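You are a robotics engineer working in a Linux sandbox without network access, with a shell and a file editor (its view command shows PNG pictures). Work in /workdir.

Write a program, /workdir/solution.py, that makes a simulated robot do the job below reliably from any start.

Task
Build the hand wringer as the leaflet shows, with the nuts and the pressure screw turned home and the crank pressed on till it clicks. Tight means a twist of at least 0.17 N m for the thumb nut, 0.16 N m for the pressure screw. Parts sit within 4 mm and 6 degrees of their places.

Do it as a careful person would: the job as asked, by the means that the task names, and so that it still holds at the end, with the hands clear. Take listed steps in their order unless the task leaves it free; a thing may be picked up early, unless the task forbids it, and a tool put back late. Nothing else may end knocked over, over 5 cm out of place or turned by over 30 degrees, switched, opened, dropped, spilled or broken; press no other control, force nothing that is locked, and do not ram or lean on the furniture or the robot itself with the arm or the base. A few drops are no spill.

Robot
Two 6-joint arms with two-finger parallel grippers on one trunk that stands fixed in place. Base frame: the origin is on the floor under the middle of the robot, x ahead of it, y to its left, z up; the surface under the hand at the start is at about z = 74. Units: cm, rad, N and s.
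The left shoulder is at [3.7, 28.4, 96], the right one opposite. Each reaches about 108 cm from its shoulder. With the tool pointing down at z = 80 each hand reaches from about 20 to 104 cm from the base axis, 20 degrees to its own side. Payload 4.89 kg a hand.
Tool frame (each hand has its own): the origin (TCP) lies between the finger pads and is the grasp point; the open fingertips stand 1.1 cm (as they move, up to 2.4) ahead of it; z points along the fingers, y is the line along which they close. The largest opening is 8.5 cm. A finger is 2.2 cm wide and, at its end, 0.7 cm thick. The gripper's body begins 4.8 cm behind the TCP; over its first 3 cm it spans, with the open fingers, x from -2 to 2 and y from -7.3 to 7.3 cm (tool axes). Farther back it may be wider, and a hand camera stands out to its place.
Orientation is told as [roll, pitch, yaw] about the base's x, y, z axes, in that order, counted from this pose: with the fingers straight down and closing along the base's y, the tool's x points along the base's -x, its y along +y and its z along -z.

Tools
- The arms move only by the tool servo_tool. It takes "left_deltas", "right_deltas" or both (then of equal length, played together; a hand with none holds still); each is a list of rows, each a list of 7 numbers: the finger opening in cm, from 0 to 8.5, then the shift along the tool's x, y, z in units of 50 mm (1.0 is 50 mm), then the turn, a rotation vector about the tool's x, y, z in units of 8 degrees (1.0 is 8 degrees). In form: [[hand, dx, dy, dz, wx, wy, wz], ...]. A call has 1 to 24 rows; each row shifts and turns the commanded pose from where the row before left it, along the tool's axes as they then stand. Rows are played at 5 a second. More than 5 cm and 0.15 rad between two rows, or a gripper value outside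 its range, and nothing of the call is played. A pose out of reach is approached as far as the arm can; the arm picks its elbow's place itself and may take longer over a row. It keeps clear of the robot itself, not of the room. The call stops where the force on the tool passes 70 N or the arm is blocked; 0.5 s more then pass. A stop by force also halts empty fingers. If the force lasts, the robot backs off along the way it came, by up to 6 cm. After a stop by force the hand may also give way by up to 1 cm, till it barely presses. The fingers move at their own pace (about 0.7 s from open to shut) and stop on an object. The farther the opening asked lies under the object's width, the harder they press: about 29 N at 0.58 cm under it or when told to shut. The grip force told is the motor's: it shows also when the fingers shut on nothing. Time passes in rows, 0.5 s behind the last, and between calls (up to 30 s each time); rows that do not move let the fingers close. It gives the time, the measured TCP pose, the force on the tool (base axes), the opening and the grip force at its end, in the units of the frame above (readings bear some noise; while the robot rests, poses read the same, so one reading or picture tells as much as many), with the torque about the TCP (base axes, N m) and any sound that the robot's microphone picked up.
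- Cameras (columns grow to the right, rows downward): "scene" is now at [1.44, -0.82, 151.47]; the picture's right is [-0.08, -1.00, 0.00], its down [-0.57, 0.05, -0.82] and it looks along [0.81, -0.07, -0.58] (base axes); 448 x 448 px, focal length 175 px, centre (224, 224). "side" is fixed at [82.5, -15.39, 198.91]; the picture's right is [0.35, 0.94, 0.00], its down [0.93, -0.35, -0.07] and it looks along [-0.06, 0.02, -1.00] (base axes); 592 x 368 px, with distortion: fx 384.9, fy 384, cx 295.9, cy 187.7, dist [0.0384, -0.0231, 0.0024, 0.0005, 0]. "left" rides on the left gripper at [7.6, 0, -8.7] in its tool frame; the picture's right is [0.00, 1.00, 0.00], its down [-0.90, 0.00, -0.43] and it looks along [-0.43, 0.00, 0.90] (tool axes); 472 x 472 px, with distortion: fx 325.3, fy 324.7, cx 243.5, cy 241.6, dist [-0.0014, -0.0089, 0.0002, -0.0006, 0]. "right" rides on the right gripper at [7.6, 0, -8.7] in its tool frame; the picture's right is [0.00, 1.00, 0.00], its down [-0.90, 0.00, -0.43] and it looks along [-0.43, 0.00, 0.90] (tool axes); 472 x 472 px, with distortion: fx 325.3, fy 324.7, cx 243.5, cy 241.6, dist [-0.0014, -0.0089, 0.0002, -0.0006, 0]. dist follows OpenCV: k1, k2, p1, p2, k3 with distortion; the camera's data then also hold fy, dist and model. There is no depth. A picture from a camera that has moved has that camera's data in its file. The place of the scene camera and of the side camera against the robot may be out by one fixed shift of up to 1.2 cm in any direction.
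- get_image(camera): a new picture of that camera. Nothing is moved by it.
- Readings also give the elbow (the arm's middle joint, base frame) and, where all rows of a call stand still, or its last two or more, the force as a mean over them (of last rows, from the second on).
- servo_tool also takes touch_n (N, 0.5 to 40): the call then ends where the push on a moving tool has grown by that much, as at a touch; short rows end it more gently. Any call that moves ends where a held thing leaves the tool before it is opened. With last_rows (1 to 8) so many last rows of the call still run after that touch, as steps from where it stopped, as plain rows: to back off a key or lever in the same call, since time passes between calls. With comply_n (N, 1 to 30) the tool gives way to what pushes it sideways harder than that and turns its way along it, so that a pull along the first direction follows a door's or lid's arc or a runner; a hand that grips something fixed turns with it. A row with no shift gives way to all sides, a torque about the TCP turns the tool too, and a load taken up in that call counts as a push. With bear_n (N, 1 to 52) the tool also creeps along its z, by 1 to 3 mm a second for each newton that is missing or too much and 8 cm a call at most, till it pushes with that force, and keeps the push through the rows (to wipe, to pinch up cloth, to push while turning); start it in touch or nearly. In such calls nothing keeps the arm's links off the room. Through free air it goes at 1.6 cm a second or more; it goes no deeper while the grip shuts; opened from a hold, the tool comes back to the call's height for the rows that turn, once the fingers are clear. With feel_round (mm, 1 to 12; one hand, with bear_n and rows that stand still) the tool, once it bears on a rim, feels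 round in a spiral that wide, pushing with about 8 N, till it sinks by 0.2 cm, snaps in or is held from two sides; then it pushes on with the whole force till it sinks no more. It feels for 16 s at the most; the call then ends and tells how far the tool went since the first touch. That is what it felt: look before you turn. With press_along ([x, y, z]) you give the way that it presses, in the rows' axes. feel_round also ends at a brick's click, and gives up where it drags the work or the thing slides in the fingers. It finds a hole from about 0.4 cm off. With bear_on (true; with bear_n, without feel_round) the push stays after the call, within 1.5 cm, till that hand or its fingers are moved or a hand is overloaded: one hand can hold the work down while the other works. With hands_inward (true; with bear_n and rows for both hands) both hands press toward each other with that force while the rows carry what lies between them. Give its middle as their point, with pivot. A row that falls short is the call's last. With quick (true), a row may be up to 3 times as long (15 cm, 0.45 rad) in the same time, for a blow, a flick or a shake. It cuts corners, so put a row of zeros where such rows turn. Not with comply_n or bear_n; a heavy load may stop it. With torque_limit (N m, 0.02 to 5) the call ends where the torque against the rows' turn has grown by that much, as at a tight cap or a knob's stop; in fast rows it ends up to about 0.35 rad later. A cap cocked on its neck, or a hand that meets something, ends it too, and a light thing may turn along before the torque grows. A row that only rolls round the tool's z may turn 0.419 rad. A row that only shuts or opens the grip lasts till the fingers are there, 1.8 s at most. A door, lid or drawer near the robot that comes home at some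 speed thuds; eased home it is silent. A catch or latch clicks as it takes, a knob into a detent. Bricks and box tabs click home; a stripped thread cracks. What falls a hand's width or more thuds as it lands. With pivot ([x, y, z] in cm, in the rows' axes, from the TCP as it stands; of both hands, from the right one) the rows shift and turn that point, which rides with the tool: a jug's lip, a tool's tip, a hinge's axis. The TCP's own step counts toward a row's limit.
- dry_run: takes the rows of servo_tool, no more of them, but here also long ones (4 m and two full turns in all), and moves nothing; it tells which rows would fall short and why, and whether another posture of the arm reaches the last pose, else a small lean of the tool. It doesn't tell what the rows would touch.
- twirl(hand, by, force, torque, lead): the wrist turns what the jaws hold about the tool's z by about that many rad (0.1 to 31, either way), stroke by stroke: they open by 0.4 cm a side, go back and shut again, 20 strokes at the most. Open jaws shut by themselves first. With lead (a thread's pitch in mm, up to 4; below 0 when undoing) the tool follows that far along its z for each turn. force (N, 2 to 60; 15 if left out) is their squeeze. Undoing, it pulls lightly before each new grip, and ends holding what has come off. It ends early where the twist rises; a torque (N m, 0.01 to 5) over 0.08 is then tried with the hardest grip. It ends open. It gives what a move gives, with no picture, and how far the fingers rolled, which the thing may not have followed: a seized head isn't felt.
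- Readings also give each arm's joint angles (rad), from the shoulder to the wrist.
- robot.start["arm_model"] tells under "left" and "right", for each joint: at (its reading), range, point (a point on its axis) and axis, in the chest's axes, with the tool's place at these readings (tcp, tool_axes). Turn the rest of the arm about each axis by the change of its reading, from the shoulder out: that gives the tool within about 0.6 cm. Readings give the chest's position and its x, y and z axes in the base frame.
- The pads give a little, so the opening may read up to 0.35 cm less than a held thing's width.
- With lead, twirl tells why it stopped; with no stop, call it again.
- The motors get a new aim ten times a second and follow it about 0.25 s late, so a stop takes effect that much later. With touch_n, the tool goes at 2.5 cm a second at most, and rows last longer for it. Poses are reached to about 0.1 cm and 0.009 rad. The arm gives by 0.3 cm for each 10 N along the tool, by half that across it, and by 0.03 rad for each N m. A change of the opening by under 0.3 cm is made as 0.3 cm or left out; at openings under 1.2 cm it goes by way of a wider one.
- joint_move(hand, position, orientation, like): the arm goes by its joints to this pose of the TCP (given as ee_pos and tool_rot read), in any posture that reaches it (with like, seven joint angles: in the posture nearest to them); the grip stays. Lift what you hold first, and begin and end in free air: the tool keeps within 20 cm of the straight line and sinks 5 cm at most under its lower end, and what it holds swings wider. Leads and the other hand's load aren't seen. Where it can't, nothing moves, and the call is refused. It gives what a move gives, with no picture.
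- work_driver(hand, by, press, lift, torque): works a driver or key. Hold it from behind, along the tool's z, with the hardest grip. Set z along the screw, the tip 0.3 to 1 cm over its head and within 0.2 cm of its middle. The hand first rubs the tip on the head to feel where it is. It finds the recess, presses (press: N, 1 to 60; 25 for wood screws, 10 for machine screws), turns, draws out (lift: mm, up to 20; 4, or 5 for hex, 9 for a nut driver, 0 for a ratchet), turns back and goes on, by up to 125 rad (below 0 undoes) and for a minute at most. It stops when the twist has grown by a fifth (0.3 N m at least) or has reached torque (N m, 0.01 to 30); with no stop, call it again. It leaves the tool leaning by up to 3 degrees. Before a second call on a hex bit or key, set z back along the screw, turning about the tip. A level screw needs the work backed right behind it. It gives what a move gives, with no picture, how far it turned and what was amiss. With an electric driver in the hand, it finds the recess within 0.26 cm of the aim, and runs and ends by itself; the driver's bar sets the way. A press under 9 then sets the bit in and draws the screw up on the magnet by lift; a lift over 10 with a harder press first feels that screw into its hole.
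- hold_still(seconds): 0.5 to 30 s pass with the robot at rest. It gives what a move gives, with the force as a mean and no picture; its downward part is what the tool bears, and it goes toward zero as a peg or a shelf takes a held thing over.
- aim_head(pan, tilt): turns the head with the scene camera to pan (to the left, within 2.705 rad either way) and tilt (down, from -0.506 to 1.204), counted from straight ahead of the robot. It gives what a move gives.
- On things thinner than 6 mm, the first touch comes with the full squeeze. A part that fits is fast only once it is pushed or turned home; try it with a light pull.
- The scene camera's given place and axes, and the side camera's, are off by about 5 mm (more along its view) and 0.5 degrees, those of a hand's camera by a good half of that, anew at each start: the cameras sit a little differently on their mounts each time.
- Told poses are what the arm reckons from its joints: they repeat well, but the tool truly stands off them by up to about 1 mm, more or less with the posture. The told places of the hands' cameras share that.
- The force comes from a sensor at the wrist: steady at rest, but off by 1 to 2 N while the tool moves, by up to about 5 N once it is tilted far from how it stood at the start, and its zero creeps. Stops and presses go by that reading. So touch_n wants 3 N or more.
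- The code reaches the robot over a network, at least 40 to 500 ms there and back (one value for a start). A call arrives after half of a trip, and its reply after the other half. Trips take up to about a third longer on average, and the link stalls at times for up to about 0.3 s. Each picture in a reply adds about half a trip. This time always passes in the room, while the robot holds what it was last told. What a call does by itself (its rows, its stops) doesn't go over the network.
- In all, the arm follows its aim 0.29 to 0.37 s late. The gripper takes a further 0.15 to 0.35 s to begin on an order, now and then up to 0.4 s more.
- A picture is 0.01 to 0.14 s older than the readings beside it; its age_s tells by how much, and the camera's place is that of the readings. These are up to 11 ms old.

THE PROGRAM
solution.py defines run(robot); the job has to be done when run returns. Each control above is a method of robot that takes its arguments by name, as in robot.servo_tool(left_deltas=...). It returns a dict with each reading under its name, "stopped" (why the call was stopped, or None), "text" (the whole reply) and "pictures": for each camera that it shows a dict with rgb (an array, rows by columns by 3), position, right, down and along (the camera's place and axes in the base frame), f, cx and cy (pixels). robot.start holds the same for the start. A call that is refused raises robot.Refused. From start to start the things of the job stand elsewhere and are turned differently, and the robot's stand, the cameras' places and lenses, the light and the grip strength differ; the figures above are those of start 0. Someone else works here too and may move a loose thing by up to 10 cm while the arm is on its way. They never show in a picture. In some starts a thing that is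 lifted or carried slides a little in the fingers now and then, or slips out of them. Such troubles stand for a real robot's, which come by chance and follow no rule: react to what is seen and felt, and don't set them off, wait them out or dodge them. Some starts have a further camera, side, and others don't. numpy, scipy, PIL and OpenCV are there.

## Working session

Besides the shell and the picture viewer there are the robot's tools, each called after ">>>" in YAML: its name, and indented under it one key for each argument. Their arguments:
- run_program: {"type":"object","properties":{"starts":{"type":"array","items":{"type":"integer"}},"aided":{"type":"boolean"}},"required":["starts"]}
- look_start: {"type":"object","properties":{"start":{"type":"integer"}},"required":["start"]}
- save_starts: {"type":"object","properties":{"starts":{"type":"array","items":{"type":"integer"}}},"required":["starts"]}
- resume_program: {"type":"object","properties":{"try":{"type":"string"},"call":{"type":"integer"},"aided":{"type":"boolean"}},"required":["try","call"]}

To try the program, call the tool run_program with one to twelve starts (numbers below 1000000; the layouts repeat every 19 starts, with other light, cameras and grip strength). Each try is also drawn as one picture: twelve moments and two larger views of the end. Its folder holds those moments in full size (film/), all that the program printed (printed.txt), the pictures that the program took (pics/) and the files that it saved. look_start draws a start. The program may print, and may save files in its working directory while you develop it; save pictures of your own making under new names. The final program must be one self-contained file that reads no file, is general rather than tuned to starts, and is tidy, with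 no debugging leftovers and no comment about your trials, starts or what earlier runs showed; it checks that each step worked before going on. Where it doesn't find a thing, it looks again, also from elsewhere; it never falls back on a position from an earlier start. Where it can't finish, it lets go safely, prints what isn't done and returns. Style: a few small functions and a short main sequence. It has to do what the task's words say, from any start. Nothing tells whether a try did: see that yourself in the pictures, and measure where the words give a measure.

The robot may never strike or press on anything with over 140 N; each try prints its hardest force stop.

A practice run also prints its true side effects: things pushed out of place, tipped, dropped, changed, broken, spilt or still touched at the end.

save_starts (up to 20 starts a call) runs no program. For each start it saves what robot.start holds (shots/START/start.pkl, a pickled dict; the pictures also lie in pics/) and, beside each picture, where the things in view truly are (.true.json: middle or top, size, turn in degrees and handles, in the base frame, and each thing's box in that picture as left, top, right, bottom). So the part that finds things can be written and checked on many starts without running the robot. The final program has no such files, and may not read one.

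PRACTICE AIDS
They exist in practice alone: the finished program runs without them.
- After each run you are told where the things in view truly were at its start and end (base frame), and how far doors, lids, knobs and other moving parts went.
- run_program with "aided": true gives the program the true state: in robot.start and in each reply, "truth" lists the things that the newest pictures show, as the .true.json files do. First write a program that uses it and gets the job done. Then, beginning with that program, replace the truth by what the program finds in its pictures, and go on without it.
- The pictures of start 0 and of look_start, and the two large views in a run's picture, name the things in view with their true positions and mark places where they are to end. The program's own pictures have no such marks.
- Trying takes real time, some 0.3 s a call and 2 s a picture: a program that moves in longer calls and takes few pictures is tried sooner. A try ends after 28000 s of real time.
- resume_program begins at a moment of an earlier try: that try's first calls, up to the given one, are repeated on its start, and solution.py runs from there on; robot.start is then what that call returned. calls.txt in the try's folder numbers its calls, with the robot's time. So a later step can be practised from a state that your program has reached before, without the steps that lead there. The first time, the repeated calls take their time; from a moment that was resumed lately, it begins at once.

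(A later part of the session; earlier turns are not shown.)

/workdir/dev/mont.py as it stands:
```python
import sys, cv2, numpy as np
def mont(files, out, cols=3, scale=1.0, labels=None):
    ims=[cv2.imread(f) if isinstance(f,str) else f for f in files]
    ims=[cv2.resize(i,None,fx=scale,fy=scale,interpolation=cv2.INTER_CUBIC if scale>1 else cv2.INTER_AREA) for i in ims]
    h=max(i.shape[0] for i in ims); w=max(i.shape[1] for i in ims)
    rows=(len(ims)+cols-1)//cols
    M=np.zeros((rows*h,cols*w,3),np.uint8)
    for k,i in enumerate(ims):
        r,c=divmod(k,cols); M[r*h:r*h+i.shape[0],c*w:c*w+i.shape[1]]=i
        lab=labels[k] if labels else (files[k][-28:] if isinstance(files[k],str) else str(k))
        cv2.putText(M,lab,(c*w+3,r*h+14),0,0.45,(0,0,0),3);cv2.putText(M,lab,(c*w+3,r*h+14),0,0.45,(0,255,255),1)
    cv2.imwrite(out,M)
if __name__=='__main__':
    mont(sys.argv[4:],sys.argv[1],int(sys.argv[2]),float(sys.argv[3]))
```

>>> run_program:
  starts: [20,22,24,31,32,44,23,27]
  aided: true

```text
start 20: the program ran to its end; ended at 2383 s after 887 calls; force stops 0; side effects: none; picture: runs/036_start20/film.png
truly, at the start (base frame, cm): wringer frame middle [68.6, 2.4, 84.9], turned -88.0 degrees; drip pan middle [48.8, -28.8, 74.9], turned 6.0 degrees; bronze bearing middle [46.5, 15.3, 74.9], turned -83.0 degrees; bronze bearing middle [43.5, -18.8, 74.9], turned -106.0 degrees; middle bearing middle [50.5, -10.5, 75.9], turned -165.0 degrees; middle bearing middle [49.5, 9.3, 75.9], turned -81.0 degrees; top bearing middle [42.2, 4.1, 75.1], turned -89.0 degrees; top bearing middle [43.4, -11.9, 75.1], turned -109.0 degrees; drive roller middle [59.1, 22.0, 76.7], turned 90.0 degrees; top roller middle [57.8, 29.0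, 76.7], turned -90.0 degrees; leaf spring middle [59.7, 54.5, 75.6], turned 139.0 degrees; thrust cup middle [83.4, -35.8, 74.7], turned 169.0 degrees; top bridge middle [57.2, 38.8, 75.0], turned 1.0 degrees; feed board middle [56.9, -36.7, 74.5], turned -1.0 degrees; feed board middle [64.4, -49.0, 74.5], turned 4.0 degrees; thumb nut middle [39.7, 14.5, 74.7], turned -106.0 degrees
truly, at the end (base frame, cm): wringer frame middle [68.6, 2.4, 84.9], turned -88.0 degrees; drip pan middle [68.5, 2.5, 76.5], turned 92.0 degrees; bronze bearing middle [68.3, 13.6, 81.9], turned -88.0 degrees; bronze bearing middle [69.0, -8.8, 81.9], turned -88.0 degrees; middle bearing middle [68.9, -8.8, 84.7], turned 91.0 degrees; middle bearing middle [68.3, 13.6, 84.7], turned -88.0 degrees; top bearing middle [68.3, 13.6, 87.7], turned -89.0 degrees; top bearing middle [69.0, -8.8, 87.7], turned -88.0 degrees; drive roller middle [68.6, 1.3, 82.8], turned 2.0 degrees; top roller middle [68.5, 2.3, 86.6], turned -178.0 degrees; leaf spring middle [68.6, 2.4, 89.9], turned 92.0 degrees; thrust cup middle [68.7, 2.3, 91.6], turned -149.0 degrees; top bridge middle [68.6, 2.4, 94.2], turned -88.0 degrees; feed board middle [74.7, 2.5, 82.8], turned 92.0 degrees; feed board middle [62.6, 2.2, 82.8], turned 92.0 degrees; thumb nut middle [70.7, 13.6, 95.1], turned -99.0 degrees
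drop bronze bearing 0.6
Trouble: the bronze bearing slipped out of the fingers.
drop top roller 0.0
Trouble: the top roller slipped out of the fingers.
drop thrust cup 0.0
Trouble: the thrust cup slipped out of the fingers.
drop pressure screw 0.0
Trouble: the pressure screw slipped out of the fingers.
steps 26 time 2382.9 cpu 214

start 22: the program ran to its end; ended at 3658 s after 1192 calls; force stops 0; side effects: none; picture: runs/036_start22/film.png
truly, at the start (base frame, cm): wringer frame middle [83.1, -18.2, 84.9], turned -84.0 degrees; drip pan middle [66.4, -46.5, 74.9], turned -10.0 degrees; bronze bearing middle [57.2, 1.8, 74.9], turned -3.0 degrees; bronze bearing middle [56.1, 9.4, 74.9], turned -139.0 degrees; middle bearing middle [59.6, -17.3, 75.9], turned -20.0 degrees; middle bearing middle [67.0, -13.1, 75.9], turned 79.0 degrees; top bearing middle [68.5, -29.4, 75.1], turned 96.0 degrees; top bearing middle [57.1, -37.5, 75.1], turned -159.0 degrees; drive roller middle [74.6, 2.5, 76.7], turned 90.0 degrees; top roller middle [73.4, 9.6, 76.7], turned -90.0 degrees; leaf spring middle [72.3, 35.7, 75.6], turned 13.0 degrees; thrust cup middle [91.3, -40.4, 74.7], turned 72.0 degrees; top bridge middle [74.5, 19.0, 75.0], turned -1.0 degrees; feed board middle [72.8, -55.5, 74.5], turned 0.0 degrees; feed board middle [84.0, -68.1, 74.5], turned -158.0 degrees; thumb nut middle [59.9, -9.7, 74.7], turned -97.0 degrees
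truly, at the end (base frame, cm): wringer frame middle [74.1, -18.1, 84.9], turned -84.0 degrees; drip pan middle [74.2, -18.2, 76.5], turned 96.0 degrees; bronze bearing middle [75.2, -29.3, 81.9], turned -84.0 degrees; bronze bearing middle [73.0, -7.0, 81.9], turned -84.0 degrees; middle bearing middle [73.0, -7.0, 84.7], turned -84.0 degrees; middle bearing middle [75.2, -29.3, 84.7], turned 96.0 degrees; top bearing middle [75.2, -29.3, 87.7], turned 95.0 degrees; top bearing middle [73.0, -7.0, 87.7], turned -85.0 degrees; drive roller middle [74.1, -19.4, 82.8], turned 6.0 degrees; top roller middle [73.9, -18.2, 86.6], turned 6.0 degrees; leaf spring middle [74.0, -18.2, 89.9], turned -85.0 degrees; thrust cup middle [74.0, -18.2, 91.6], turned 97.0 degrees; top bridge middle [74.0, -18.2, 94.2], turned 96.0 degrees; feed board middle [85.4, -17.0, 74.5], turned -83.0 degrees; feed board middle [80.1, -17.6, 82.8], turned -84.0 degrees; thumb nut middle [70.5, -7.2, 95.1], turned -135.0 degrees
drop drive roller 0.6
Trouble: the drive roller slipped out of the fingers.
drop top bearing 0.0
Trouble: the top bearing slipped out of the fingers.
Trouble: the top bearing isn't where it was.
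drop bridge 0.6
Trouble: the bridge slipped out of the fingers.
drop feed board 0.0
Trouble: the feed board slipped out of the fingers.
Trouble: no hand can get at the feed board.
Trouble: no hand can get at the feed board.
Trouble: no hand can get at the feed board.
Trouble: no hand can get at the feed board.
Trouble: no hand can get at the feed board.
Trouble: no hand can get at the feed board.
Trouble: no hand can get at the feed board.
Trouble: no hand can get at the feed board.
Trouble: no hand can get at the feed board.
Trouble: no hand can get at the feed board.
NOT DONE feed board
steps 23 time 3657.8 cpu 911

start 24: the program ran to its end; ended at 2765 s after 934 calls; force stops 0; side effects: none; picture: runs/036_start24/film.png
truly, at the start (base frame, cm): wringer frame middle [67.4, -8.6, 84.9], turned -91.0 degrees; drip pan middle [49.2, -38.4, 74.9], turned 2.0 degrees; bronze bearing middle [47.7, 4.0, 74.9], turned -87.0 degrees; bronze bearing middle [51.1, -13.2, 74.9], turned 99.0 degrees; middle bearing middle [49.7, -25.8, 75.9], turned -104.0 degrees; middle bearing middle [56.4, -28.8, 75.9], turned -140.0 degrees; top bearing middle [48.4, -3.4, 75.1], turned 49.0 degrees; top bearing middle [48.3, -31.9, 75.1], turned 82.0 degrees; drive roller middle [59.1, 11.2, 76.7], turned 90.0 degrees; top roller middle [57.9, 18.3, 76.7], turned -90.0 degrees; leaf spring middle [52.9, 42.4, 75.6], turned -169.0 degrees; thrust cup middle [39.4, -25.8, 74.7], turned 14.0 degrees; top bridge middle [57.4, 27.8, 75.0], turned 2.0 degrees; feed board middle [57.8, -45.5, 74.5], turned 0.0 degrees; feed board middle [55.2, -56.5, 74.5], turned 175.0 degrees; thumb nut middle [42.1, 3.0, 74.7], turned 34.0 degrees
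truly, at the end (base frame, cm): wringer frame middle [67.4, -8.6, 84.9], turned -91.0 degrees; drip pan middle [67.4, -8.5, 76.5], turned 89.0 degrees; bronze bearing middle [67.6, 2.7, 81.9], turned -91.0 degrees; bronze bearing middle [67.2, -19.8, 81.9], turned 89.0 degrees; middle bearing middle [67.6, 2.6, 84.7], turned -91.0 degrees; middle bearing middle [67.2, -19.8, 84.7], turned -91.0 degrees; top bearing middle [67.2, -19.7, 87.7], turned 89.0 degrees; top bearing middle [67.6, 2.6, 87.8], turned 89.0 degrees; drive roller middle [67.4, -9.7, 82.8], turned 179.0 degrees; top roller middle [67.6, -8.6, 86.6], turned 179.0 degrees; leaf spring middle [67.4, -8.6, 90.0], turned 88.0 degrees; thrust cup middle [67.3, -8.6, 91.7], turned 39.0 degrees; top bridge middle [67.4, -8.6, 94.2], turned -91.0 degrees; feed board middle [73.5, -8.7, 82.8], turned 89.0 degrees; feed board middle [61.3, -8.4, 82.8], turned -91.0 degrees; thumb nut middle [65.2, 2.7, 95.1], turned -2.0 degrees
drop drip pan 0.0
Trouble: the drip pan slipped out of the fingers.
drop middle bearing 0.0
Trouble: the middle bearing slipped out of the fingers.
Trouble: the top bearing isn't where it was.
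drop leaf spring 0.6
Trouble: the leaf spring slipped out of the fingers.
drop thumb nut 0.0
Trouble: the thumb nut slipped out of the fingers.
drop crank 0.6
Trouble: the crank slipped out of the fingers.
steps 26 time 2764.6 cpu 305

start 31: the program ran to its end; ended at 3690 s after 1218 calls; force stops 0; side effects: none; picture: runs/036_start31/film.png
truly, at the start (base frame, cm): wringer frame middle [83.4, -17.9, 84.9], turned -93.0 degrees; drip pan middle [64.6, -48.0, 74.9], turned -1.0 degrees; bronze bearing middle [67.9, -14.6, 74.9], turned 52.0 degrees; bronze bearing middle [66.9, -32.5, 74.9], turned -79.0 degrees; middle bearing middle [67.8, -38.8, 75.9], turned 137.0 degrees; middle bearing middle [60.1, -4.6, 75.9], turned -101.0 degrees; top bearing middle [60.8, -18.5, 75.1], turned -126.0 degrees; top bearing middle [59.5, -34.2, 75.1], turned 29.0 degrees; drive roller middle [73.2, 2.4, 76.7], turned 96.0 degrees; top roller middle [71.2, 9.3, 76.7], turned -84.0 degrees; leaf spring middle [80.3, 32.3, 75.6], turned -167.0 degrees; thrust cup middle [78.8, -49.1, 74.7], turned 24.0 degrees; top bridge middle [70.5, 21.4, 75.0], turned 5.0 degrees; feed board middle [75.6, -55.3, 74.5], turned 0.0 degrees; feed board middle [80.6, -67.2, 74.5], turned -18.0 degrees; thumb nut middle [54.6, -14.3, 74.7], turned 104.0 degrees
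truly, at the end (base frame, cm): wringer frame middle [76.2, -23.6, 84.9], turned -92.0 degrees; drip pan middle [76.3, -23.5, 76.5], turned 88.0 degrees; bronze bearing middle [76.5, -12.4, 81.9], turned 88.0 degrees; bronze bearing middle [75.8, -34.8, 81.9], turned -91.0 degrees; middle bearing middle [75.9, -34.8, 84.7], turned 88.0 degrees; middle bearing middle [76.5, -12.4, 84.7], turned -92.0 degrees; top bearing middle [76.5, -12.4, 87.8], turned -91.0 degrees; top bearing middle [75.8, -34.8, 87.7], turned 88.0 degrees; drive roller middle [76.2, -25.0, 82.8], turned -1.0 degrees; top roller middle [76.2, -23.6, 86.6], turned 178.0 degrees; leaf spring middle [76.0, -23.4, 89.9], turned -91.0 degrees; thrust cup middle [76.1, -23.3, 91.6], turned 51.0 degrees; top bridge middle [76.1, -23.5, 94.2], turned 88.0 degrees; feed board middle [88.1, -23.8, 74.5], turned -88.0 degrees; feed board middle [82.2, -23.8, 82.8], turned 88.0 degrees; thumb nut middle [78.9, -12.4, 95.1], turned 78.0 degrees
drop drive roller 0.6
Trouble: the drive roller slipped out of the fingers.
Trouble: the middle bearing isn't where it was.
drop top bearing 0.6
Trouble: the top bearing slipped out of the fingers.
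drop bridge 0.0
Trouble: the bridge slipped out of the fingers.
drop feed board 0.0
Trouble: the feed board slipped out of the fingers.
Trouble: no hand can get at the feed board.
Trouble: no hand can get at the feed board.
Trouble: no hand can get at the feed board.
Trouble: no hand can get at the feed board.
Trouble: no hand can get at the feed board.
Trouble: no hand can get at the feed board.
Trouble: no hand can get at the feed board.
Trouble: no hand can get at the feed board.
Trouble: no hand can get at the feed board.
Trouble: no hand can get at the feed board.
NOT DONE feed board
steps 23 time 3690.4 cpu 808

start 32: the program ran to its end; ended at 8204 s after 2935 calls; force stops 0; side effects: none; picture: runs/036_start32/film.png
truly, at the start (base frame, cm): wringer frame middle [77.9, -17.5, 84.9], turned -89.0 degrees; drip pan middle [59.1, -48.8, 74.9], turned -3.0 degrees; bronze bearing middle [56.5, -11.4, 74.9], turned 165.0 degrees; bronze bearing middle [54.5, -19.9, 74.9], turned -118.0 degrees; middle bearing middle [50.2, -28.3, 75.9], turned -17.0 degrees; middle bearing middle [65.1, -23.5, 75.9], turned 140.0 degrees; top bearing middle [65.1, -16.5, 75.1], turned 93.0 degrees; top bearing middle [56.0, -28.2, 75.1], turned -170.0 degrees; drive roller middle [72.0, 2.4, 76.7], turned 88.0 degrees; top roller middle [71.1, 9.6, 76.7], turned -92.0 degrees; leaf spring middle [72.8, 35.9, 75.6], turned 146.0 degrees; thrust cup middle [72.6, -46.3, 74.7], turned 60.0 degrees; top bridge middle [70.6, 18.9, 75.0], turned -180.0 degrees; feed board middle [86.5, -54.9, 74.5], turned 1.0 degrees; feed board middle [60.5, -66.9, 74.5], turned 109.0 degrees; thumb nut middle [62.4, -11.0, 74.7], turned -30.0 degrees
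truly, at the end (base frame, cm): wringer frame middle [74.7, -19.1, 84.9], turned -88.0 degrees; drip pan middle [74.8, -19.1, 76.5], turned 92.0 degrees; bronze bearing middle [74.3, -7.9, 81.9], turned 92.0 degrees; bronze bearing middle [75.0, -30.3, 81.9], turned -88.0 degrees; middle bearing middle [74.3, -7.9, 84.7], turned -88.0 degrees; middle bearing middle [75.0, -30.3, 84.7], turned 92.0 degrees; top bearing middle [75.0, -30.3, 87.7], turned 91.0 degrees; top bearing middle [74.3, -7.9, 87.7], turned -88.0 degrees; drive roller middle [74.5, -20.5, 82.8], turned 2.0 degrees; top roller middle [74.8, -19.1, 86.6], turned -178.0 degrees; leaf spring middle [74.7, -19.3, 89.9], turned 92.0 degrees; thrust cup middle [74.8, -19.3, 91.6], turned 71.0 degrees; top bridge middle [74.6, -19.0, 94.2], turned -88.0 degrees; feed board middle [86.5, -54.9, 74.5], turned 1.0 degrees; feed board middle [60.5, -66.9, 74.5], turned 109.0 degrees; thumb nut middle [77.4, -30.3, 95.1], turned -67.0 degrees
drop bronze bearing 0.6
Trouble: the bronze bearing slipped out of the fingers.
drop top roller 0.0
Trouble: the top roller slipped out of the fingers.
drop thrust cup 0.6
Trouble: the thrust cup slipped out of the fingers.
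drop pressure screw 0.6
Trouble: the pressure screw slipped out of the fingers.
Trouble: no hand can get at the pressure screw.
Trouble: no hand can get at the pressure screw.
Trouble: no hand can get at the pressure screw.
Trouble: a pressure screw is nowhere to be seen.
Trouble: the pressure screw isn't where it was.
Trouble: the pressure screw isn't where it was.
Trouble: a pressure screw is nowhere to be seen.
Trouble: no hand can get at the pressure screw.
Trouble: a pressure screw is nowhere to be seen.
NOT DONE pressure screw
steps 21 time 8203.9 cpu 2396

start 44: the program ran to its end; ended at 2822 s after 1025 calls; force stops 0; side effects: none; picture: runs/036_start44/film.png
truly, at the start (base frame, cm): wringer frame middle [77.9, -23.9, 84.9], turned 178.0 degrees; drip pan middle [52.1, -47.4, 74.9], turned 3.0 degrees; bronze bearing middle [41.6, 3.1, 74.9], turned -172.0 degrees; bronze bearing middle [52.1, -28.9, 74.9], turned 69.0 degrees; middle bearing middle [56.5, -9.3, 75.9], turned -147.0 degrees; middle bearing middle [42.8, -12.2, 75.9], turned 173.0 degrees; top bearing middle [58.7, -21.2, 75.1], turned -106.0 degrees; top bearing middle [52.8, -35.0, 75.1], turned -101.0 degrees; drive roller middle [60.8, 1.5, 76.7], turned 90.0 degrees; top roller middle [59.5, 8.6, 76.7], turned -90.0 degrees; leaf spring middle [64.2, 30.0, 75.6], turned 7.0 degrees; thrust cup middle [50.3, -17.1, 74.7], turned -155.0 degrees; top bridge middle [57.8, 18.2, 75.0], turned 0.0 degrees; feed board middle [55.2, -55.3, 74.5], turned 1.0 degrees; feed board middle [56.1, -70.3, 74.5], turned -44.0 degrees; thumb nut middle [42.2, -30.5, 74.7], turned 90.0 degrees
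truly, at the end (base frame, cm): wringer frame middle [76.4, -25.2, 84.9], turned 180.0 degrees; drip pan middle [76.5, -25.2, 76.5], turned 0.0 degrees; bronze bearing middle [87.7, -25.3, 81.9], turned 180.0 degrees; bronze bearing middle [65.2, -25.2, 81.9], turned 180.0 degrees; middle bearing middle [65.2, -25.2, 84.7], turned 0.0 degrees; middle bearing middle [87.6, -25.3, 84.7], turned 180.0 degrees; top bearing middle [65.2, -25.2, 87.7], turned 0.0 degrees; top bearing middle [87.6, -25.3, 87.7], turned 0.0 degrees; drive roller middle [75.3, -25.2, 82.8], turned -90.0 degrees; top roller middle [76.4, -25.2, 86.6], turned 89.0 degrees; leaf spring middle [76.3, -25.2, 89.9], turned 0.0 degrees; thrust cup middle [76.2, -25.2, 91.6], turned -166.0 degrees; top bridge middle [76.3, -25.2, 94.2], turned 0.0 degrees; feed board middle [76.5, -31.3, 82.8], turned 0.0 degrees; feed board middle [76.5, -19.2, 82.8], turned 0.0 degrees; thumb nut middle [65.2, -27.6, 95.1], turned 76.0 degrees
Trouble: the drip pan slipped out of the fingers.
Trouble: the drip pan slipped out of the fingers.
drop bronze bearing 0.6
Trouble: the bronze bearing slipped out of the fingers.
drop top roller 0.0
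Trouble: the top roller slipped out of the fingers.
drop thrust cup 0.6
Trouble: the thrust cup slipped out of the fingers.
Trouble: the thumb nut slipped out of the fingers.
drop pressure screw 0.0
Trouble: the pressure screw slipped out of the fingers.
Trouble: no hand can get at the pressure screw.
steps 26 time 2821.7 cpu 704

start 23: the program ran to its end; ended at 2463 s after 984 calls; force stops 0; side effects: none; picture: runs/036_start23/film.png
truly, at the start (base frame, cm): wringer frame middle [82.7, -18.1, 84.9], turned -98.0 degrees; drip pan middle [61.6, -46.4, 74.9], turned -177.0 degrees; bronze bearing middle [56.8, -4.9, 74.9], turned -109.0 degrees; bronze bearing middle [60.3, -17.5, 74.9], turned -74.0 degrees; middle bearing middle [58.2, -25.4, 75.9], turned -91.0 degrees; middle bearing middle [65.3, -6.8, 75.9], turned 167.0 degrees; top bearing middle [67.1, -22.7, 75.1], turned -11.0 degrees; top bearing middle [56.3, -33.3, 75.1], turned -105.0 degrees; drive roller middle [70.4, 1.6, 76.7], turned 91.0 degrees; top roller middle [69.1, 8.7, 76.7], turned -89.0 degrees; leaf spring middle [76.7, 35.6, 75.6], turned 165.0 degrees; thrust cup middle [66.2, -30.9, 74.7], turned 15.0 degrees; top bridge middle [76.9, 17.8, 75.0], turned 2.0 degrees; feed board middle [70.7, -54.1, 74.5], turned 2.0 degrees; feed board middle [73.8, -71.5, 74.5], turned 48.0 degrees; thumb nut middle [76.8, 25.0, 74.7], turned -87.0 degrees
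truly, at the end (base frame, cm): wringer frame middle [75.4, -18.0, 84.9], turned -98.0 degrees; drip pan middle [75.5, -18.0, 76.5], turned -98.0 degrees; bronze bearing middle [76.9, -6.8, 81.9], turned -98.0 degrees; bronze bearing middle [73.9, -29.1, 81.9], turned -98.0 degrees; middle bearing middle [73.9, -29.1, 84.7], turned -98.0 degrees; middle bearing middle [76.9, -6.9, 84.7], turned 82.0 degrees; top bearing middle [73.9, -29.1, 87.7], turned -98.0 degrees; top bearing middle [76.9, -6.9, 87.7], turned -98.0 degrees; drive roller middle [75.3, -19.1, 82.8], turned -8.0 degrees; top roller middle [75.3, -17.9, 86.6], turned -8.0 degrees; leaf spring middle [75.4, -17.9, 89.9], turned -97.0 degrees; thrust cup middle [75.4, -17.9, 91.6], turned 33.0 degrees; top bridge middle [75.3, -18.1, 94.2], turned 82.0 degrees; feed board middle [81.4, -18.9, 82.8], turned 82.0 degrees; feed board middle [69.5, -17.2, 82.8], turned 82.0 degrees; thumb nut middle [71.5, -28.8, 95.1], turned -133.0 degrees
drop bronze bearing 0.0
Trouble: the bronze bearing slipped out of the fingers.
drop top roller 0.6
Trouble: the top roller slipped out of the fingers.
drop thrust cup 0.0
Trouble: the thrust cup slipped out of the fingers.
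drop pressure screw 0.6
Trouble: the pressure screw slipped out of the fingers.
steps 26 time 2463.4 cpu 277

start 27: the program ran to its end; ended at 8826 s after 2811 calls; force stops 0; side effects: none; picture: runs/036_start27/film.png
truly, at the start (base frame, cm): wringer frame middle [71.6, -22.2, 84.9], turned -177.0 degrees; drip pan middle [46.1, -38.8, 74.9], turned 115.0 degrees; bronze bearing middle [49.9, -4.1, 74.9], turned 94.0 degrees; bronze bearing middle [66.5, -4.3, 74.9], turned -119.0 degrees; middle bearing middle [46.3, -24.6, 75.9], turned -127.0 degrees; middle bearing middle [40.4, -10.1, 75.9], turned -163.0 degrees; top bearing middle [52.6, -12.6, 75.1], turned 7.0 degrees; top bearing middle [56.5, -35.6, 75.1], turned 10.0 degrees; drive roller middle [58.9, 2.4, 76.7], turned 91.0 degrees; top roller middle [57.6, 9.5, 76.7], turned -89.0 degrees; leaf spring middle [59.9, 32.6, 75.6], turned -7.0 degrees; thrust cup middle [81.4, -57.4, 74.7], turned 139.0 degrees; top bridge middle [56.9, 18.7, 75.0], turned 6.0 degrees; feed board middle [58.4, -56.3, 74.5], turned 180.0 degrees; feed board middle [69.8, -68.1, 74.5], turned -159.0 degrees; thumb nut middle [47.6, -10.7, 74.7], turned -12.0 degrees
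truly, at the end (base frame, cm): wringer frame middle [71.6, -22.2, 84.9], turned -177.0 degrees; drip pan middle [71.5, -22.2, 76.5], turned -177.0 degrees; bronze bearing middle [82.8, -21.6, 81.9], turned -177.0 degrees; bronze bearing middle [60.4, -22.8, 81.9], turned -176.0 degrees; middle bearing middle [60.4, -22.8, 84.7], turned 3.0 degrees; middle bearing middle [82.8, -21.6, 84.8], turned -177.0 degrees; top bearing middle [60.4, -22.8, 87.7], turned 3.0 degrees; top bearing middle [82.8, -21.6, 87.8], turned -177.0 degrees; drive roller middle [70.4, -22.2, 82.8], turned -86.0 degrees; top roller middle [71.5, -22.0, 86.6], turned -87.0 degrees; leaf spring middle [71.7, -22.1, 90.0], turned 4.0 degrees; thrust cup middle [71.6, -22.2, 91.7], turned 171.0 degrees; top bridge middle [71.6, -22.1, 94.2], turned 3.0 degrees; feed board middle [72.0, -28.2, 82.8], turned -177.0 degrees; feed board middle [71.3, -16.1, 82.8], turned -177.0 degrees; thumb nut middle [60.6, -25.2, 95.1], turned -48.0 degrees
drop drip pan 0.0
Trouble: the drip pan slipped out of the fingers.
drop middle bearing 0.6
Trouble: the middle bearing slipped out of the fingers.
drop leaf spring 0.0
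Trouble: the leaf spring slipped out of the fingers.
drop thumb nut 0.0
Trouble: the thumb nut slipped out of the fingers.
Trouble: the feed board isn't where it was.
drop crank 0.6
Trouble: the crank slipped out of the fingers.
Trouble: no hand can get at the crank.
Trouble: no hand can get at the crank.
Trouble: no hand can get at the crank.
Trouble: no hand can get at the crank.
Trouble: no hand can get at the crank.
Trouble: no hand can get at the crank.
Trouble: no hand can get at the crank.
Trouble: no hand can get at the crank.
Trouble: no hand can get at the crank.
NOT DONE crank
steps 24 time 8826.2 cpu 5122
```

```bash
cd /workdir; for s in 20 22 24 31 32 44 23 27; do echo "### $s"; grep -n "TEST\|^inside\|^found.*inside\|TROUBLE" runs/036_start$s/log.txt | sed 's/np.float64//g' | cut -c1-200 | head -22; done
```

```text
### 20
176:TEST drop bronze bearing 0.6 [68.75 -8.82 96.88] [-179.8   -0.3 -178.3]
178:TROUBLE the bronze bearing slipped out of the fingers 253.9
185:inside bronze bearing [(-1.2, 0.33, 157, True), (-0.3, 0.6, 172, True), (-0.3, 0.6, 172, True), (-0.3, 0.6, 172, True), (0.2, 0.43, 179, True), (0.9, 0.3, 191, True), (1.2, 0.28, 194, True)]
186:found bronze bearing inside [11.22  0.04 18.23] [  2.   -4.3 179.3]
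523:TEST drop top roller 0.0 [68.59  2.4  98.29] [-179.9    0.    91.9]
525:TROUBLE the top roller slipped out of the fingers 653.6
531:inside top roller [(-11.5, 0.34, 7, False), (-10.9, 0.36, 23, False), (-10.4, 0.27, 36, False), (-10.0, 0.26, 41, True), (-6.8, 0.72, 73, True), (-6.3, 0.73, 75, True), (-5.9, 0.71, 81, False), (-
532:found top roller inside [ 0.12 -0.15 12.49] [  3.3  -0.2 179.9]
723:TEST drop thrust cup 0.0 [68.59  2.48 96.9 ] [ 179.5    0.  -148.4]
725:TROUBLE the thrust cup slipped out of the fingers 899.3
732:inside thrust cup [(-12.0, 0.59, 5, False), (-3.9, 0.71, 2, False), (-3.4, 0.74, 2, False), (-3.0, 0.38, 10, False), (-2.4, 0.55, 6, False), (-1.9, 0.65, 2, False), (-1.5, 0.33, 13, False), (-0.2,
733:found thrust cup inside [ 0.07  0.09 16.85] [ 1.000e-01  5.000e-01 -1.189e+02]
908:TEST drop pressure screw 0.0 [ 67.01   1.69 101.35] [ 179.4   55.  -158.7]
910:TROUBLE the pressure screw slipped out of the fingers 1808.3
917:inside pressure screw [(-11.5, 0.41, 4, False), (-9.5, 0.58, 7, False), (-9.0, 0.46, 8, False), (-8.0, 0.34, 3, False)]
### 22
339:TEST drop drive roller 0.6 [ 83.23 -18.4   89.59] [179.6  -0.2  95.6]
341:TROUBLE the drive roller slipped out of the fingers 429.6
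346:inside drive roller [(-7.5, 0.26, 31, False), (-1.6, 0.28, 239, True), (-0.8, 0.32, 248, True), (-0.1, 0.61, 281, True), (-0.1, 0.63, 281, True), (-0.1, 0.63, 282, True), (-0.1, 0.62, 281, True), 
347:found drive roller inside [ 0.02 -0.09  8.74] [-0.4 -0.  -0.2]
550:TEST drop top bearing 0.0 [ 84.41 -29.39  99.74] [-179.8   -0.2 -174. ]
552:TROUBLE the top bearing slipped out of the fingers 677.9
557:inside top bearing [(-12.0, 0.49, 23, False), (-11.7, 0.48, 24, False), (-11.1, 0.47, 17, False), (-10.5, 0.49, 17, False), (-10.0, 0.52, 17, False), (-9.6, 0.38, 18, False), (-9.0, 0.44, 22, Fals
558:found top bearing inside [1.117e+01 1.000e-02 1.836e+01] [ -1.7  -3.3 179.3]
617:TROUBLE the top bearing isn't where it was 743.0
783:TEST drop bridge 0.6 [ 83.16 -18.92  97.78] [-179.8   23.   -84.3]
785:TROUBLE the bridge slipped out of the fingers 998.9
790:inside bridge [(-10.5, 0.26, 126, False), (-9.9, 0.31, 140, False), (-8.7, 0.28, 167, False), (-8.4, 0.29, 173, False), (-6.2, 0.27, 164, False), (-5.7, 0.26, 196, False), (-0.4, 0.37, 526, True),
791:found bridge inside [ 1.000e-02 -1.000e-02  1.917e+01] [ 0.1 -0.1  0.3]
1099:TEST drop feed board 0.0 [ 83.06 -17.81  88.47] [-162.9  -21.4   88.5]
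1101:TROUBLE the feed board slipped out of the fingers 2189.3
1109:inside feed board [(-12.0, 0.79, 90, False), (-11.5, 0.79, 91, False), (-11.0, 0.79, 92, False), (-10.5, 0.8, 92, False), (-10.1, 0.8, 93, False), (-9.6, 0.81, 94, False), (-9.1, 0.79, 98, False)
1179:TROUBLE no hand can get at the feed board 2418.8
1200:TROUBLE no hand can get at the feed board 2525.6
1220:TROUBLE no hand can get at the feed board 2630.1
1240:TROUBLE no hand can get at the feed board 2734.4
1267:TROUBLE no hand can get at the feed board 2861.0
1312:TROUBLE no hand can get at the feed board 3031.4
### 24
145:TEST drop drip pan 0.0 [67.4  -6.51 82.87] [-1.796e+02 -1.000e-01 -9.090e+01]
147:TROUBLE the drip pan slipped out of the fingers 241.6
158:inside drip pan [(-1.8, 0.56, 199, True), (-1.3, 0.5, 355, True), (-0.5, 0.66, 369, True), (-0.1, 0.71, 445, True), (-0.1, 0.71, 445, True), (-0.1, 0.71, 445, True), (0.9, 0.59, 460, True), (0.7, 
159:found drip pan inside [0.11 0.03 1.54] [-4.0e-01 -1.0e-01  1.8e+02]
364:TEST drop middle bearing 0.0 [ 67.36 -19.69 100.55] [-179.3   -0.4  179.3]
366:TROUBLE the middle bearing slipped out of the fingers 565.5
371:inside middle bearing [(-12.0, 0.32, 83, False), (-11.7, 0.27, 96, False), (-10.5, 0.26, 85, False), (-0.7, 0.28, 208, True), (-0.5, 0.38, 214, True), (-0.1, 0.6, 219, True), (-0.1, 0.6, 219, True
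372:found middle bearing inside [ 1.119e+01 -1.000e-02  1.846e+01] [-1.3  0.7 -1.2]
545:TROUBLE the top bearing isn't where it was 807.6
723:TEST drop leaf spring 0.6 [67.37 -8.57 95.72] [-179.6   -0.2   88.7]
725:TROUBLE the leaf spring slipped out of the fingers 1092.0
731:inside leaf spring [(-11.7, 0.56, 83, True), (-11.3, 0.61, 69, True), (-10.8, 0.63, 71, True), (-10.3, 0.62, 69, True), (-9.9, 0.48, 58, True), (-9.4, 0.28, 34, True), (-8.3, 0.29, 18, True), (-7.
732:found leaf spring inside [ 0.07 -0.05 14.34] [-0.7  0.2 -0.5]
809:TEST drop thumb nut 0.0 [ 69.75 -19.87 101.33] [-179.7    0.3  179.5]
811:TROUBLE the thumb nut slipped out of the fingers 1239.6
816:inside thumb nut [(-10.0, 0.33, 3, False), (-9.5, 0.3, 4, False), (-9.0, 0.28, 3, False), (-8.5, 0.29, 3, False), (-8.0, 0.32, 3, False), (-7.5, 0.25, 5, False), (-7.0, 0.27, 5, False), (-4.5, 0.3
817:found thumb nut inside [11.18  2.44 20.85] [ 0.9  0.6 29.7]
1133:TEST drop crank 0.6 [ 62.86 -24.92  84.05] [-179.8   32.1  178.3]
1135:TROUBLE the crank slipped out of the fingers 2553.3
1140:inside crank []
### 31
342:TEST drop drive roller 0.6 [ 83.5  -18.48  89.54] [-179.8    0.2   87.6]
344:TROUBLE the drive roller slipped out of the fingers 421.0
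349:inside drive roller [(-1.7, 0.27, 243, True), (-1.0, 0.37, 253, True), (-0.2, 0.54, 273, True), (-0.0, 0.59, 286, True), (-0.0, 0.59, 285, True), (-0.0, 0.59, 285, True), (0.7, 0.5, 287, True), (1
350:found drive roller inside [0.08 0.06 8.74] [ 2.9 -0.8 -0.1]
360:TROUBLE the middle bearing isn't where it was 443.2
576:TEST drop top bearing 0.6 [ 82.91 -29.16  97.52] [179.7  -0.7 177.2]
578:TROUBLE the top bearing slipped out of the fingers 720.7
583:inside top bearing [(-12.0, 0.48, 23, True), (-11.6, 0.5, 22, False), (-11.0, 0.44, 15, False), (-10.6, 0.41, 16, False), (-10.0, 0.42, 16, False), (-9.6, 0.34, 16, False), (-8.5, 0.31, 21, True),
584:found top bearing inside [11.25  0.03 18.26] [ -1.2   7.3 178.9]
823:TEST drop bridge 0.0 [ 83.56 -18.39 100.65] [-180.    23.   -92.1]
825:TROUBLE the bridge slipped out of the fingers 1043.1
830:inside bridge [(-6.3, 0.3, 171, False), (-5.8, 0.29, 191, False), (-5.4, 0.26, 218, False), (-1.4, 0.31, 461, True), (-0.7, 0.36, 499, True), (-0.2, 0.49, 521, True), (-0.1, 0.59, 527, True), (-0.
831:found bridge inside [ 1.000e-02 -2.000e-02  1.912e+01] [-0.1 -0.2 -0.2]
1182:TEST drop feed board 0.0 [ 84.86 -24.38  88.41] [-162.8  -22.2   81.9]
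1184:TROUBLE the feed board slipped out of the fingers 2375.3
1193:inside feed board [(-7.5, 0.26, 8, False), (-7.0, 0.32, 12, False), (-6.1, 0.28, 14, False), (-5.8, 0.27, 14, False), (-0.9, 0.3, 38, False), (-0.5, 0.33, 39, True), (-0.2, 0.33, 41, True), (0.8,
1244:TROUBLE no hand can get at the feed board 2538.9
1264:TROUBLE no hand can get at the feed board 2636.5
1285:TROUBLE no hand can get at the feed board 2748.1
1306:TROUBLE no hand can get at the feed board 2853.7
1327:TROUBLE no hand can get at the feed board 2956.2
1357:TROUBLE no hand can get at the feed board 3096.1
### 32
174:TEST drop bronze bearing 0.6 [ 78.09 -28.72  96.84] [ 179.6    0.3 -178.5]
176:TROUBLE the bronze bearing slipped out of the fingers 259.7
181:inside bronze bearing [(-1.2, 0.33, 151, True), (-0.5, 0.51, 169, True), (-0.5, 0.51, 170, True), (-0.1, 0.38, 176, True), (-0.1, 0.35, 177, True)]
182:found bronze bearing inside [11.22 -0.09 18.05] [  9.7  -1.4 179.7]
547:TEST drop top roller 0.0 [ 77.78 -18.61  98.28] [179.4   0.  -89.2]
549:TROUBLE the top roller slipped out of the fingers 699.6
554:inside top roller [(-11.5, 0.44, 8, False), (-11.0, 0.25, 25, False), (-10.6, 0.27, 34, False), (-6.3, 0.64, 76, False), (-5.8, 0.66, 76, False), (-5.3, 0.67, 81, True), (-4.9, 0.64, 85, False), (
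555:found top roller inside [-0.02  0.16 12.56] [ -15.1    0.2 -180. ]
751:TEST drop thrust cup 0.6 [ 77.94 -17.48  94.94] [-179.6   -0.2 -178.4]
753:TROUBLE the thrust cup slipped out of the fingers 960.0
758:inside thrust cup [(-12.0, 0.46, 5, False), (-3.9, 0.69, 5, False), (-3.5, 0.58, 6, False), (-3.0, 0.55, 6, False), (-2.4, 0.62, 6, False), (-1.9, 0.66, 5, False), (-1.5, 0.25, 16, True), (-0.3, 0
759:found thrust cup inside [ 0.22  0.03 16.84] [  -0.5    0.9 -151.3]
983:TEST drop pressure screw 0.6 [ 72.61 -19.57  99.01] [-179.9   67.  -168.4]
985:TROUBLE the pressure screw slipped out of the fingers 1955.2
990:inside pressure screw [(-4.3, 0.3, 39, False)]
1008:TROUBLE no hand can get at the pressure screw 2017.5
1132:TROUBLE no hand can get at the pressure screw 2456.2
1402:TROUBLE no hand can get at the pressure screw 3393.2
1668:TROUBLE a pressure screw is nowhere to be seen 4268.4
1935:TROUBLE the pressure screw isn't where it was 5098.8
2196:TROUBLE the pressure screw isn't where it was 5958.3
2430:TROUBLE a pressure screw is nowhere to be seen 6668.7
### 44
140:TROUBLE the drip pan slipped out of the fingers 200.7
168:TROUBLE the drip pan slipped out of the fingers 275.7
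231:TEST drop bronze bearing 0.6 [ 66.7  -23.5   96.86] [179.7  -0.6 -92. ]
233:TROUBLE the bronze bearing slipped out of the fingers 423.5
238:inside bronze bearing [(-0.7, 0.35, 167, True), (-0.2, 0.52, 174, True), (-0.2, 0.52, 174, True), (-0.2, 0.52, 174, True), (0.4, 0.34, 180, True)]
239:found bronze bearing inside [11.24 -0.02 18.36] [   2.     4.5 -179.7]
593:TEST drop top roller 0.0 [ 77.88 -23.83  98.34] [-1.793e+02 -1.000e-01  1.779e+02]
595:TROUBLE the top roller slipped out of the fingers 869.9
600:inside top roller [(-11.6, 0.65, 7, False), (-11.0, 0.28, 28, False), (-10.3, 0.27, 46, False), (-9.7, 0.3, 48, True), (-9.5, 0.34, 49, True), (-9.1, 0.3, 48, True), (-6.7, 0.4, 92, False), (-6.5,
601:found top roller inside [-0.03 -0.02 12.56] [-2.000e-01 -1.000e-01  1.793e+02]
793:TEST drop thrust cup 0.6 [ 77.83 -23.93  94.99] [-179.6   -0.4  178.1]
795:TROUBLE the thrust cup slipped out of the fingers 1138.8
800:inside thrust cup [(-12.0, 0.63, 2, False), (-4.0, 0.37, 7, False), (-2.4, 0.32, 12, False), (-1.9, 0.3, 10, False), (-1.3, 0.3, 28, True), (-0.3, 0.7, 35, True), (-0.3, 0.72, 35, True), (-0.2, 0.
801:found thrust cup inside [4.000e-02 1.000e-02 1.676e+01] [ -0.6   1.8 -29.7]
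937:TROUBLE the thumb nut slipped out of the fingers 1663.5
1054:TEST drop pressure screw 0.0 [ 74.88 -26.35 101.08] [-179.9   55.4 -140. ]
1056:TROUBLE the pressure screw slipped out of the fingers 2218.7
1061:inside pressure screw []
1079:TROUBLE no hand can get at the pressure screw 2280.5
### 23
172:TEST drop bronze bearing 0.0 [ 81.18 -29.25  98.81] [ 1.800e+02 -1.000e-01  1.721e+02]
174:TROUBLE the bronze bearing slipped out of the fingers 236.2
179:inside bronze bearing [(-1.7, 0.26, 138, True), (-1.0, 0.32, 161, True), (-0.6, 0.47, 165, True), (-0.3, 0.62, 172, True), (-0.3, 0.62, 172, True), (-0.3, 0.62, 173, True), (0.3, 0.37, 181, True)]
180:found bronze bearing inside [11.18  0.03 18.29] [-0.8  1.8 -0.2]
538:TEST drop top roller 0.6 [ 82.71 -17.93  91.93] [-179.8    0.   -97.8]
540:TROUBLE the top roller slipped out of the fingers 621.3
545:inside top roller [(-10.9, 0.35, 24, False), (-10.5, 0.3, 33, False), (-9.9, 0.26, 42, True), (-9.4, 0.27, 39, True), (-8.9, 0.28, 40, True), (-8.7, 0.28, 108, True), (-6.9, 0.39, 78, True), (-6.4
546:found top roller inside [-0.09 -0.05 12.53] [-8.8  0.  -0.2]
766:TEST drop thrust cup 0.0 [ 82.76 -18.09  96.74] [-179.8   -0.2 -157.9]
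768:TROUBLE the thrust cup slipped out of the fingers 902.6
773:inside thrust cup [(-12.0, 0.55, 2, False), (-11.5, 0.52, 3, False), (-3.9, 0.5, 3, False), (-3.5, 0.43, 6, False), (-3.0, 0.26, 12, False), (-2.4, 0.49, 9, False), (-1.9, 0.29, 3, False), (-1.5, 
774:found thrust cup inside [-0.12 -0.05 16.86] [ -0.2   0.  148.5]
1041:TEST drop pressure screw 0.6 [ 73.53 -18.49  99.14] [ 179.8   55.7 -167.7]
1043:TROUBLE the pressure screw slipped out of the fingers 1969.8
1048:inside pressure screw [(-11.5, 0.32, 7, False), (-10.0, 0.29, 6, False), (-9.5, 0.45, 7, False), (-9.0, 0.39, 8, False), (-8.5, 0.27, 7, False)]
### 27
147:TEST drop drip pan 0.0 [ 71.8  -22.27  82.96] [ 180.    -0.2 -177.2]
149:TROUBLE the drip pan slipped out of the fingers 237.7
154:inside drip pan [(-1.9, 0.36, 147, True), (-1.3, 0.45, 358, True), (-0.7, 0.53, 365, True), (-0.1, 0.8, 446, True), (-0.1, 0.8, 446, True), (-0.1, 0.8, 446, True), (0.3, 0.53, 453, True), (1.1, 0.
155:found drip pan inside [ 0.18 -0.04  1.5 ] [-0.2 -0.  -0.4]
369:TEST drop middle bearing 0.6 [ 60.46 -22.78  98.35] [-179.7   -0.4  -86.6]
371:TROUBLE the middle bearing slipped out of the fingers 560.4
376:inside middle bearing [(-12.0, 0.27, 89, False), (-11.6, 0.33, 93, False), (-11.3, 0.28, 93, False), (-1.0, 0.31, 204, True), (-0.4, 0.59, 211, True), (-0.4, 0.59, 212, True), (-0.4, 0.59, 211, Tr
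377:found middle bearing inside [11.14 -0.04 18.15] [ 0.1 -0.2 -0.2]
702:TEST drop leaf spring 0.0 [ 67.44 -22.34 101.41] [-180.    34.6 -176.7]
704:TROUBLE the leaf spring slipped out of the fingers 992.0
711:inside leaf spring [(-11.9, 0.35, 143, True), (-11.4, 0.4, 125, True), (-10.9, 0.5, 102, False), (-10.4, 0.5, 102, False), (-10.0, 0.55, 94, False), (-9.6, 0.56, 91, False), (-6.4, 0.41, 58, False
712:found leaf spring inside [-0.   -0.05 14.3 ] [0.6 0.2 1.1]
788:TEST drop thumb nut 0.0 [ 60.7  -25.28 101.36] [ 179.3    0.  -176.6]
790:TROUBLE the thumb nut slipped out of the fingers 1123.2
795:inside thumb nut [(-10.5, 0.26, 10, False), (-10.0, 0.27, 11, False), (-8.5, 0.25, 11, False), (-8.0, 0.25, 12, False), (-2.4, 0.47, 8, False), (-1.7, 0.3, 33, True), (-1.3, 0.37, 37, True), (-0.5
796:found thumb nut inside [11.24  2.4  20.96] [ -1.3   2.2 150.9]
1064:TROUBLE the feed board isn't where it was 2308.1
1154:TEST drop crank 0.6 [ 54.92 -18.84  83.96] [-179.7  -32.9  -87. ]
1156:TROUBLE the crank slipped out of the fingers 2498.9
1161:inside crank []
1178:TROUBLE no hand can get at the crank 2570.2
1418:TROUBLE no hand can get at the crank 3489.9
```

```bash
cd /workdir && ls && python3 dev/build.py final && wc -l solution.py && grep -n "note(\|# dev\|show(\|truth" solution.py; python3 -c "import ast;ast.parse(open('solution.py').read());print('ok')"; ls runs | tail -12
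```

```text
dev
pics
runs
shots
solution.py
src
src_bak_ctx10
src_bak_ctx11
src_bak_ctx9
start0
2180 lines
2180 solution.py
ok
035_start60
035_start61
035_start62
035_start63
036_start20
036_start22
036_start23
036_start24
036_start27
036_start31
036_start32
036_start44
```

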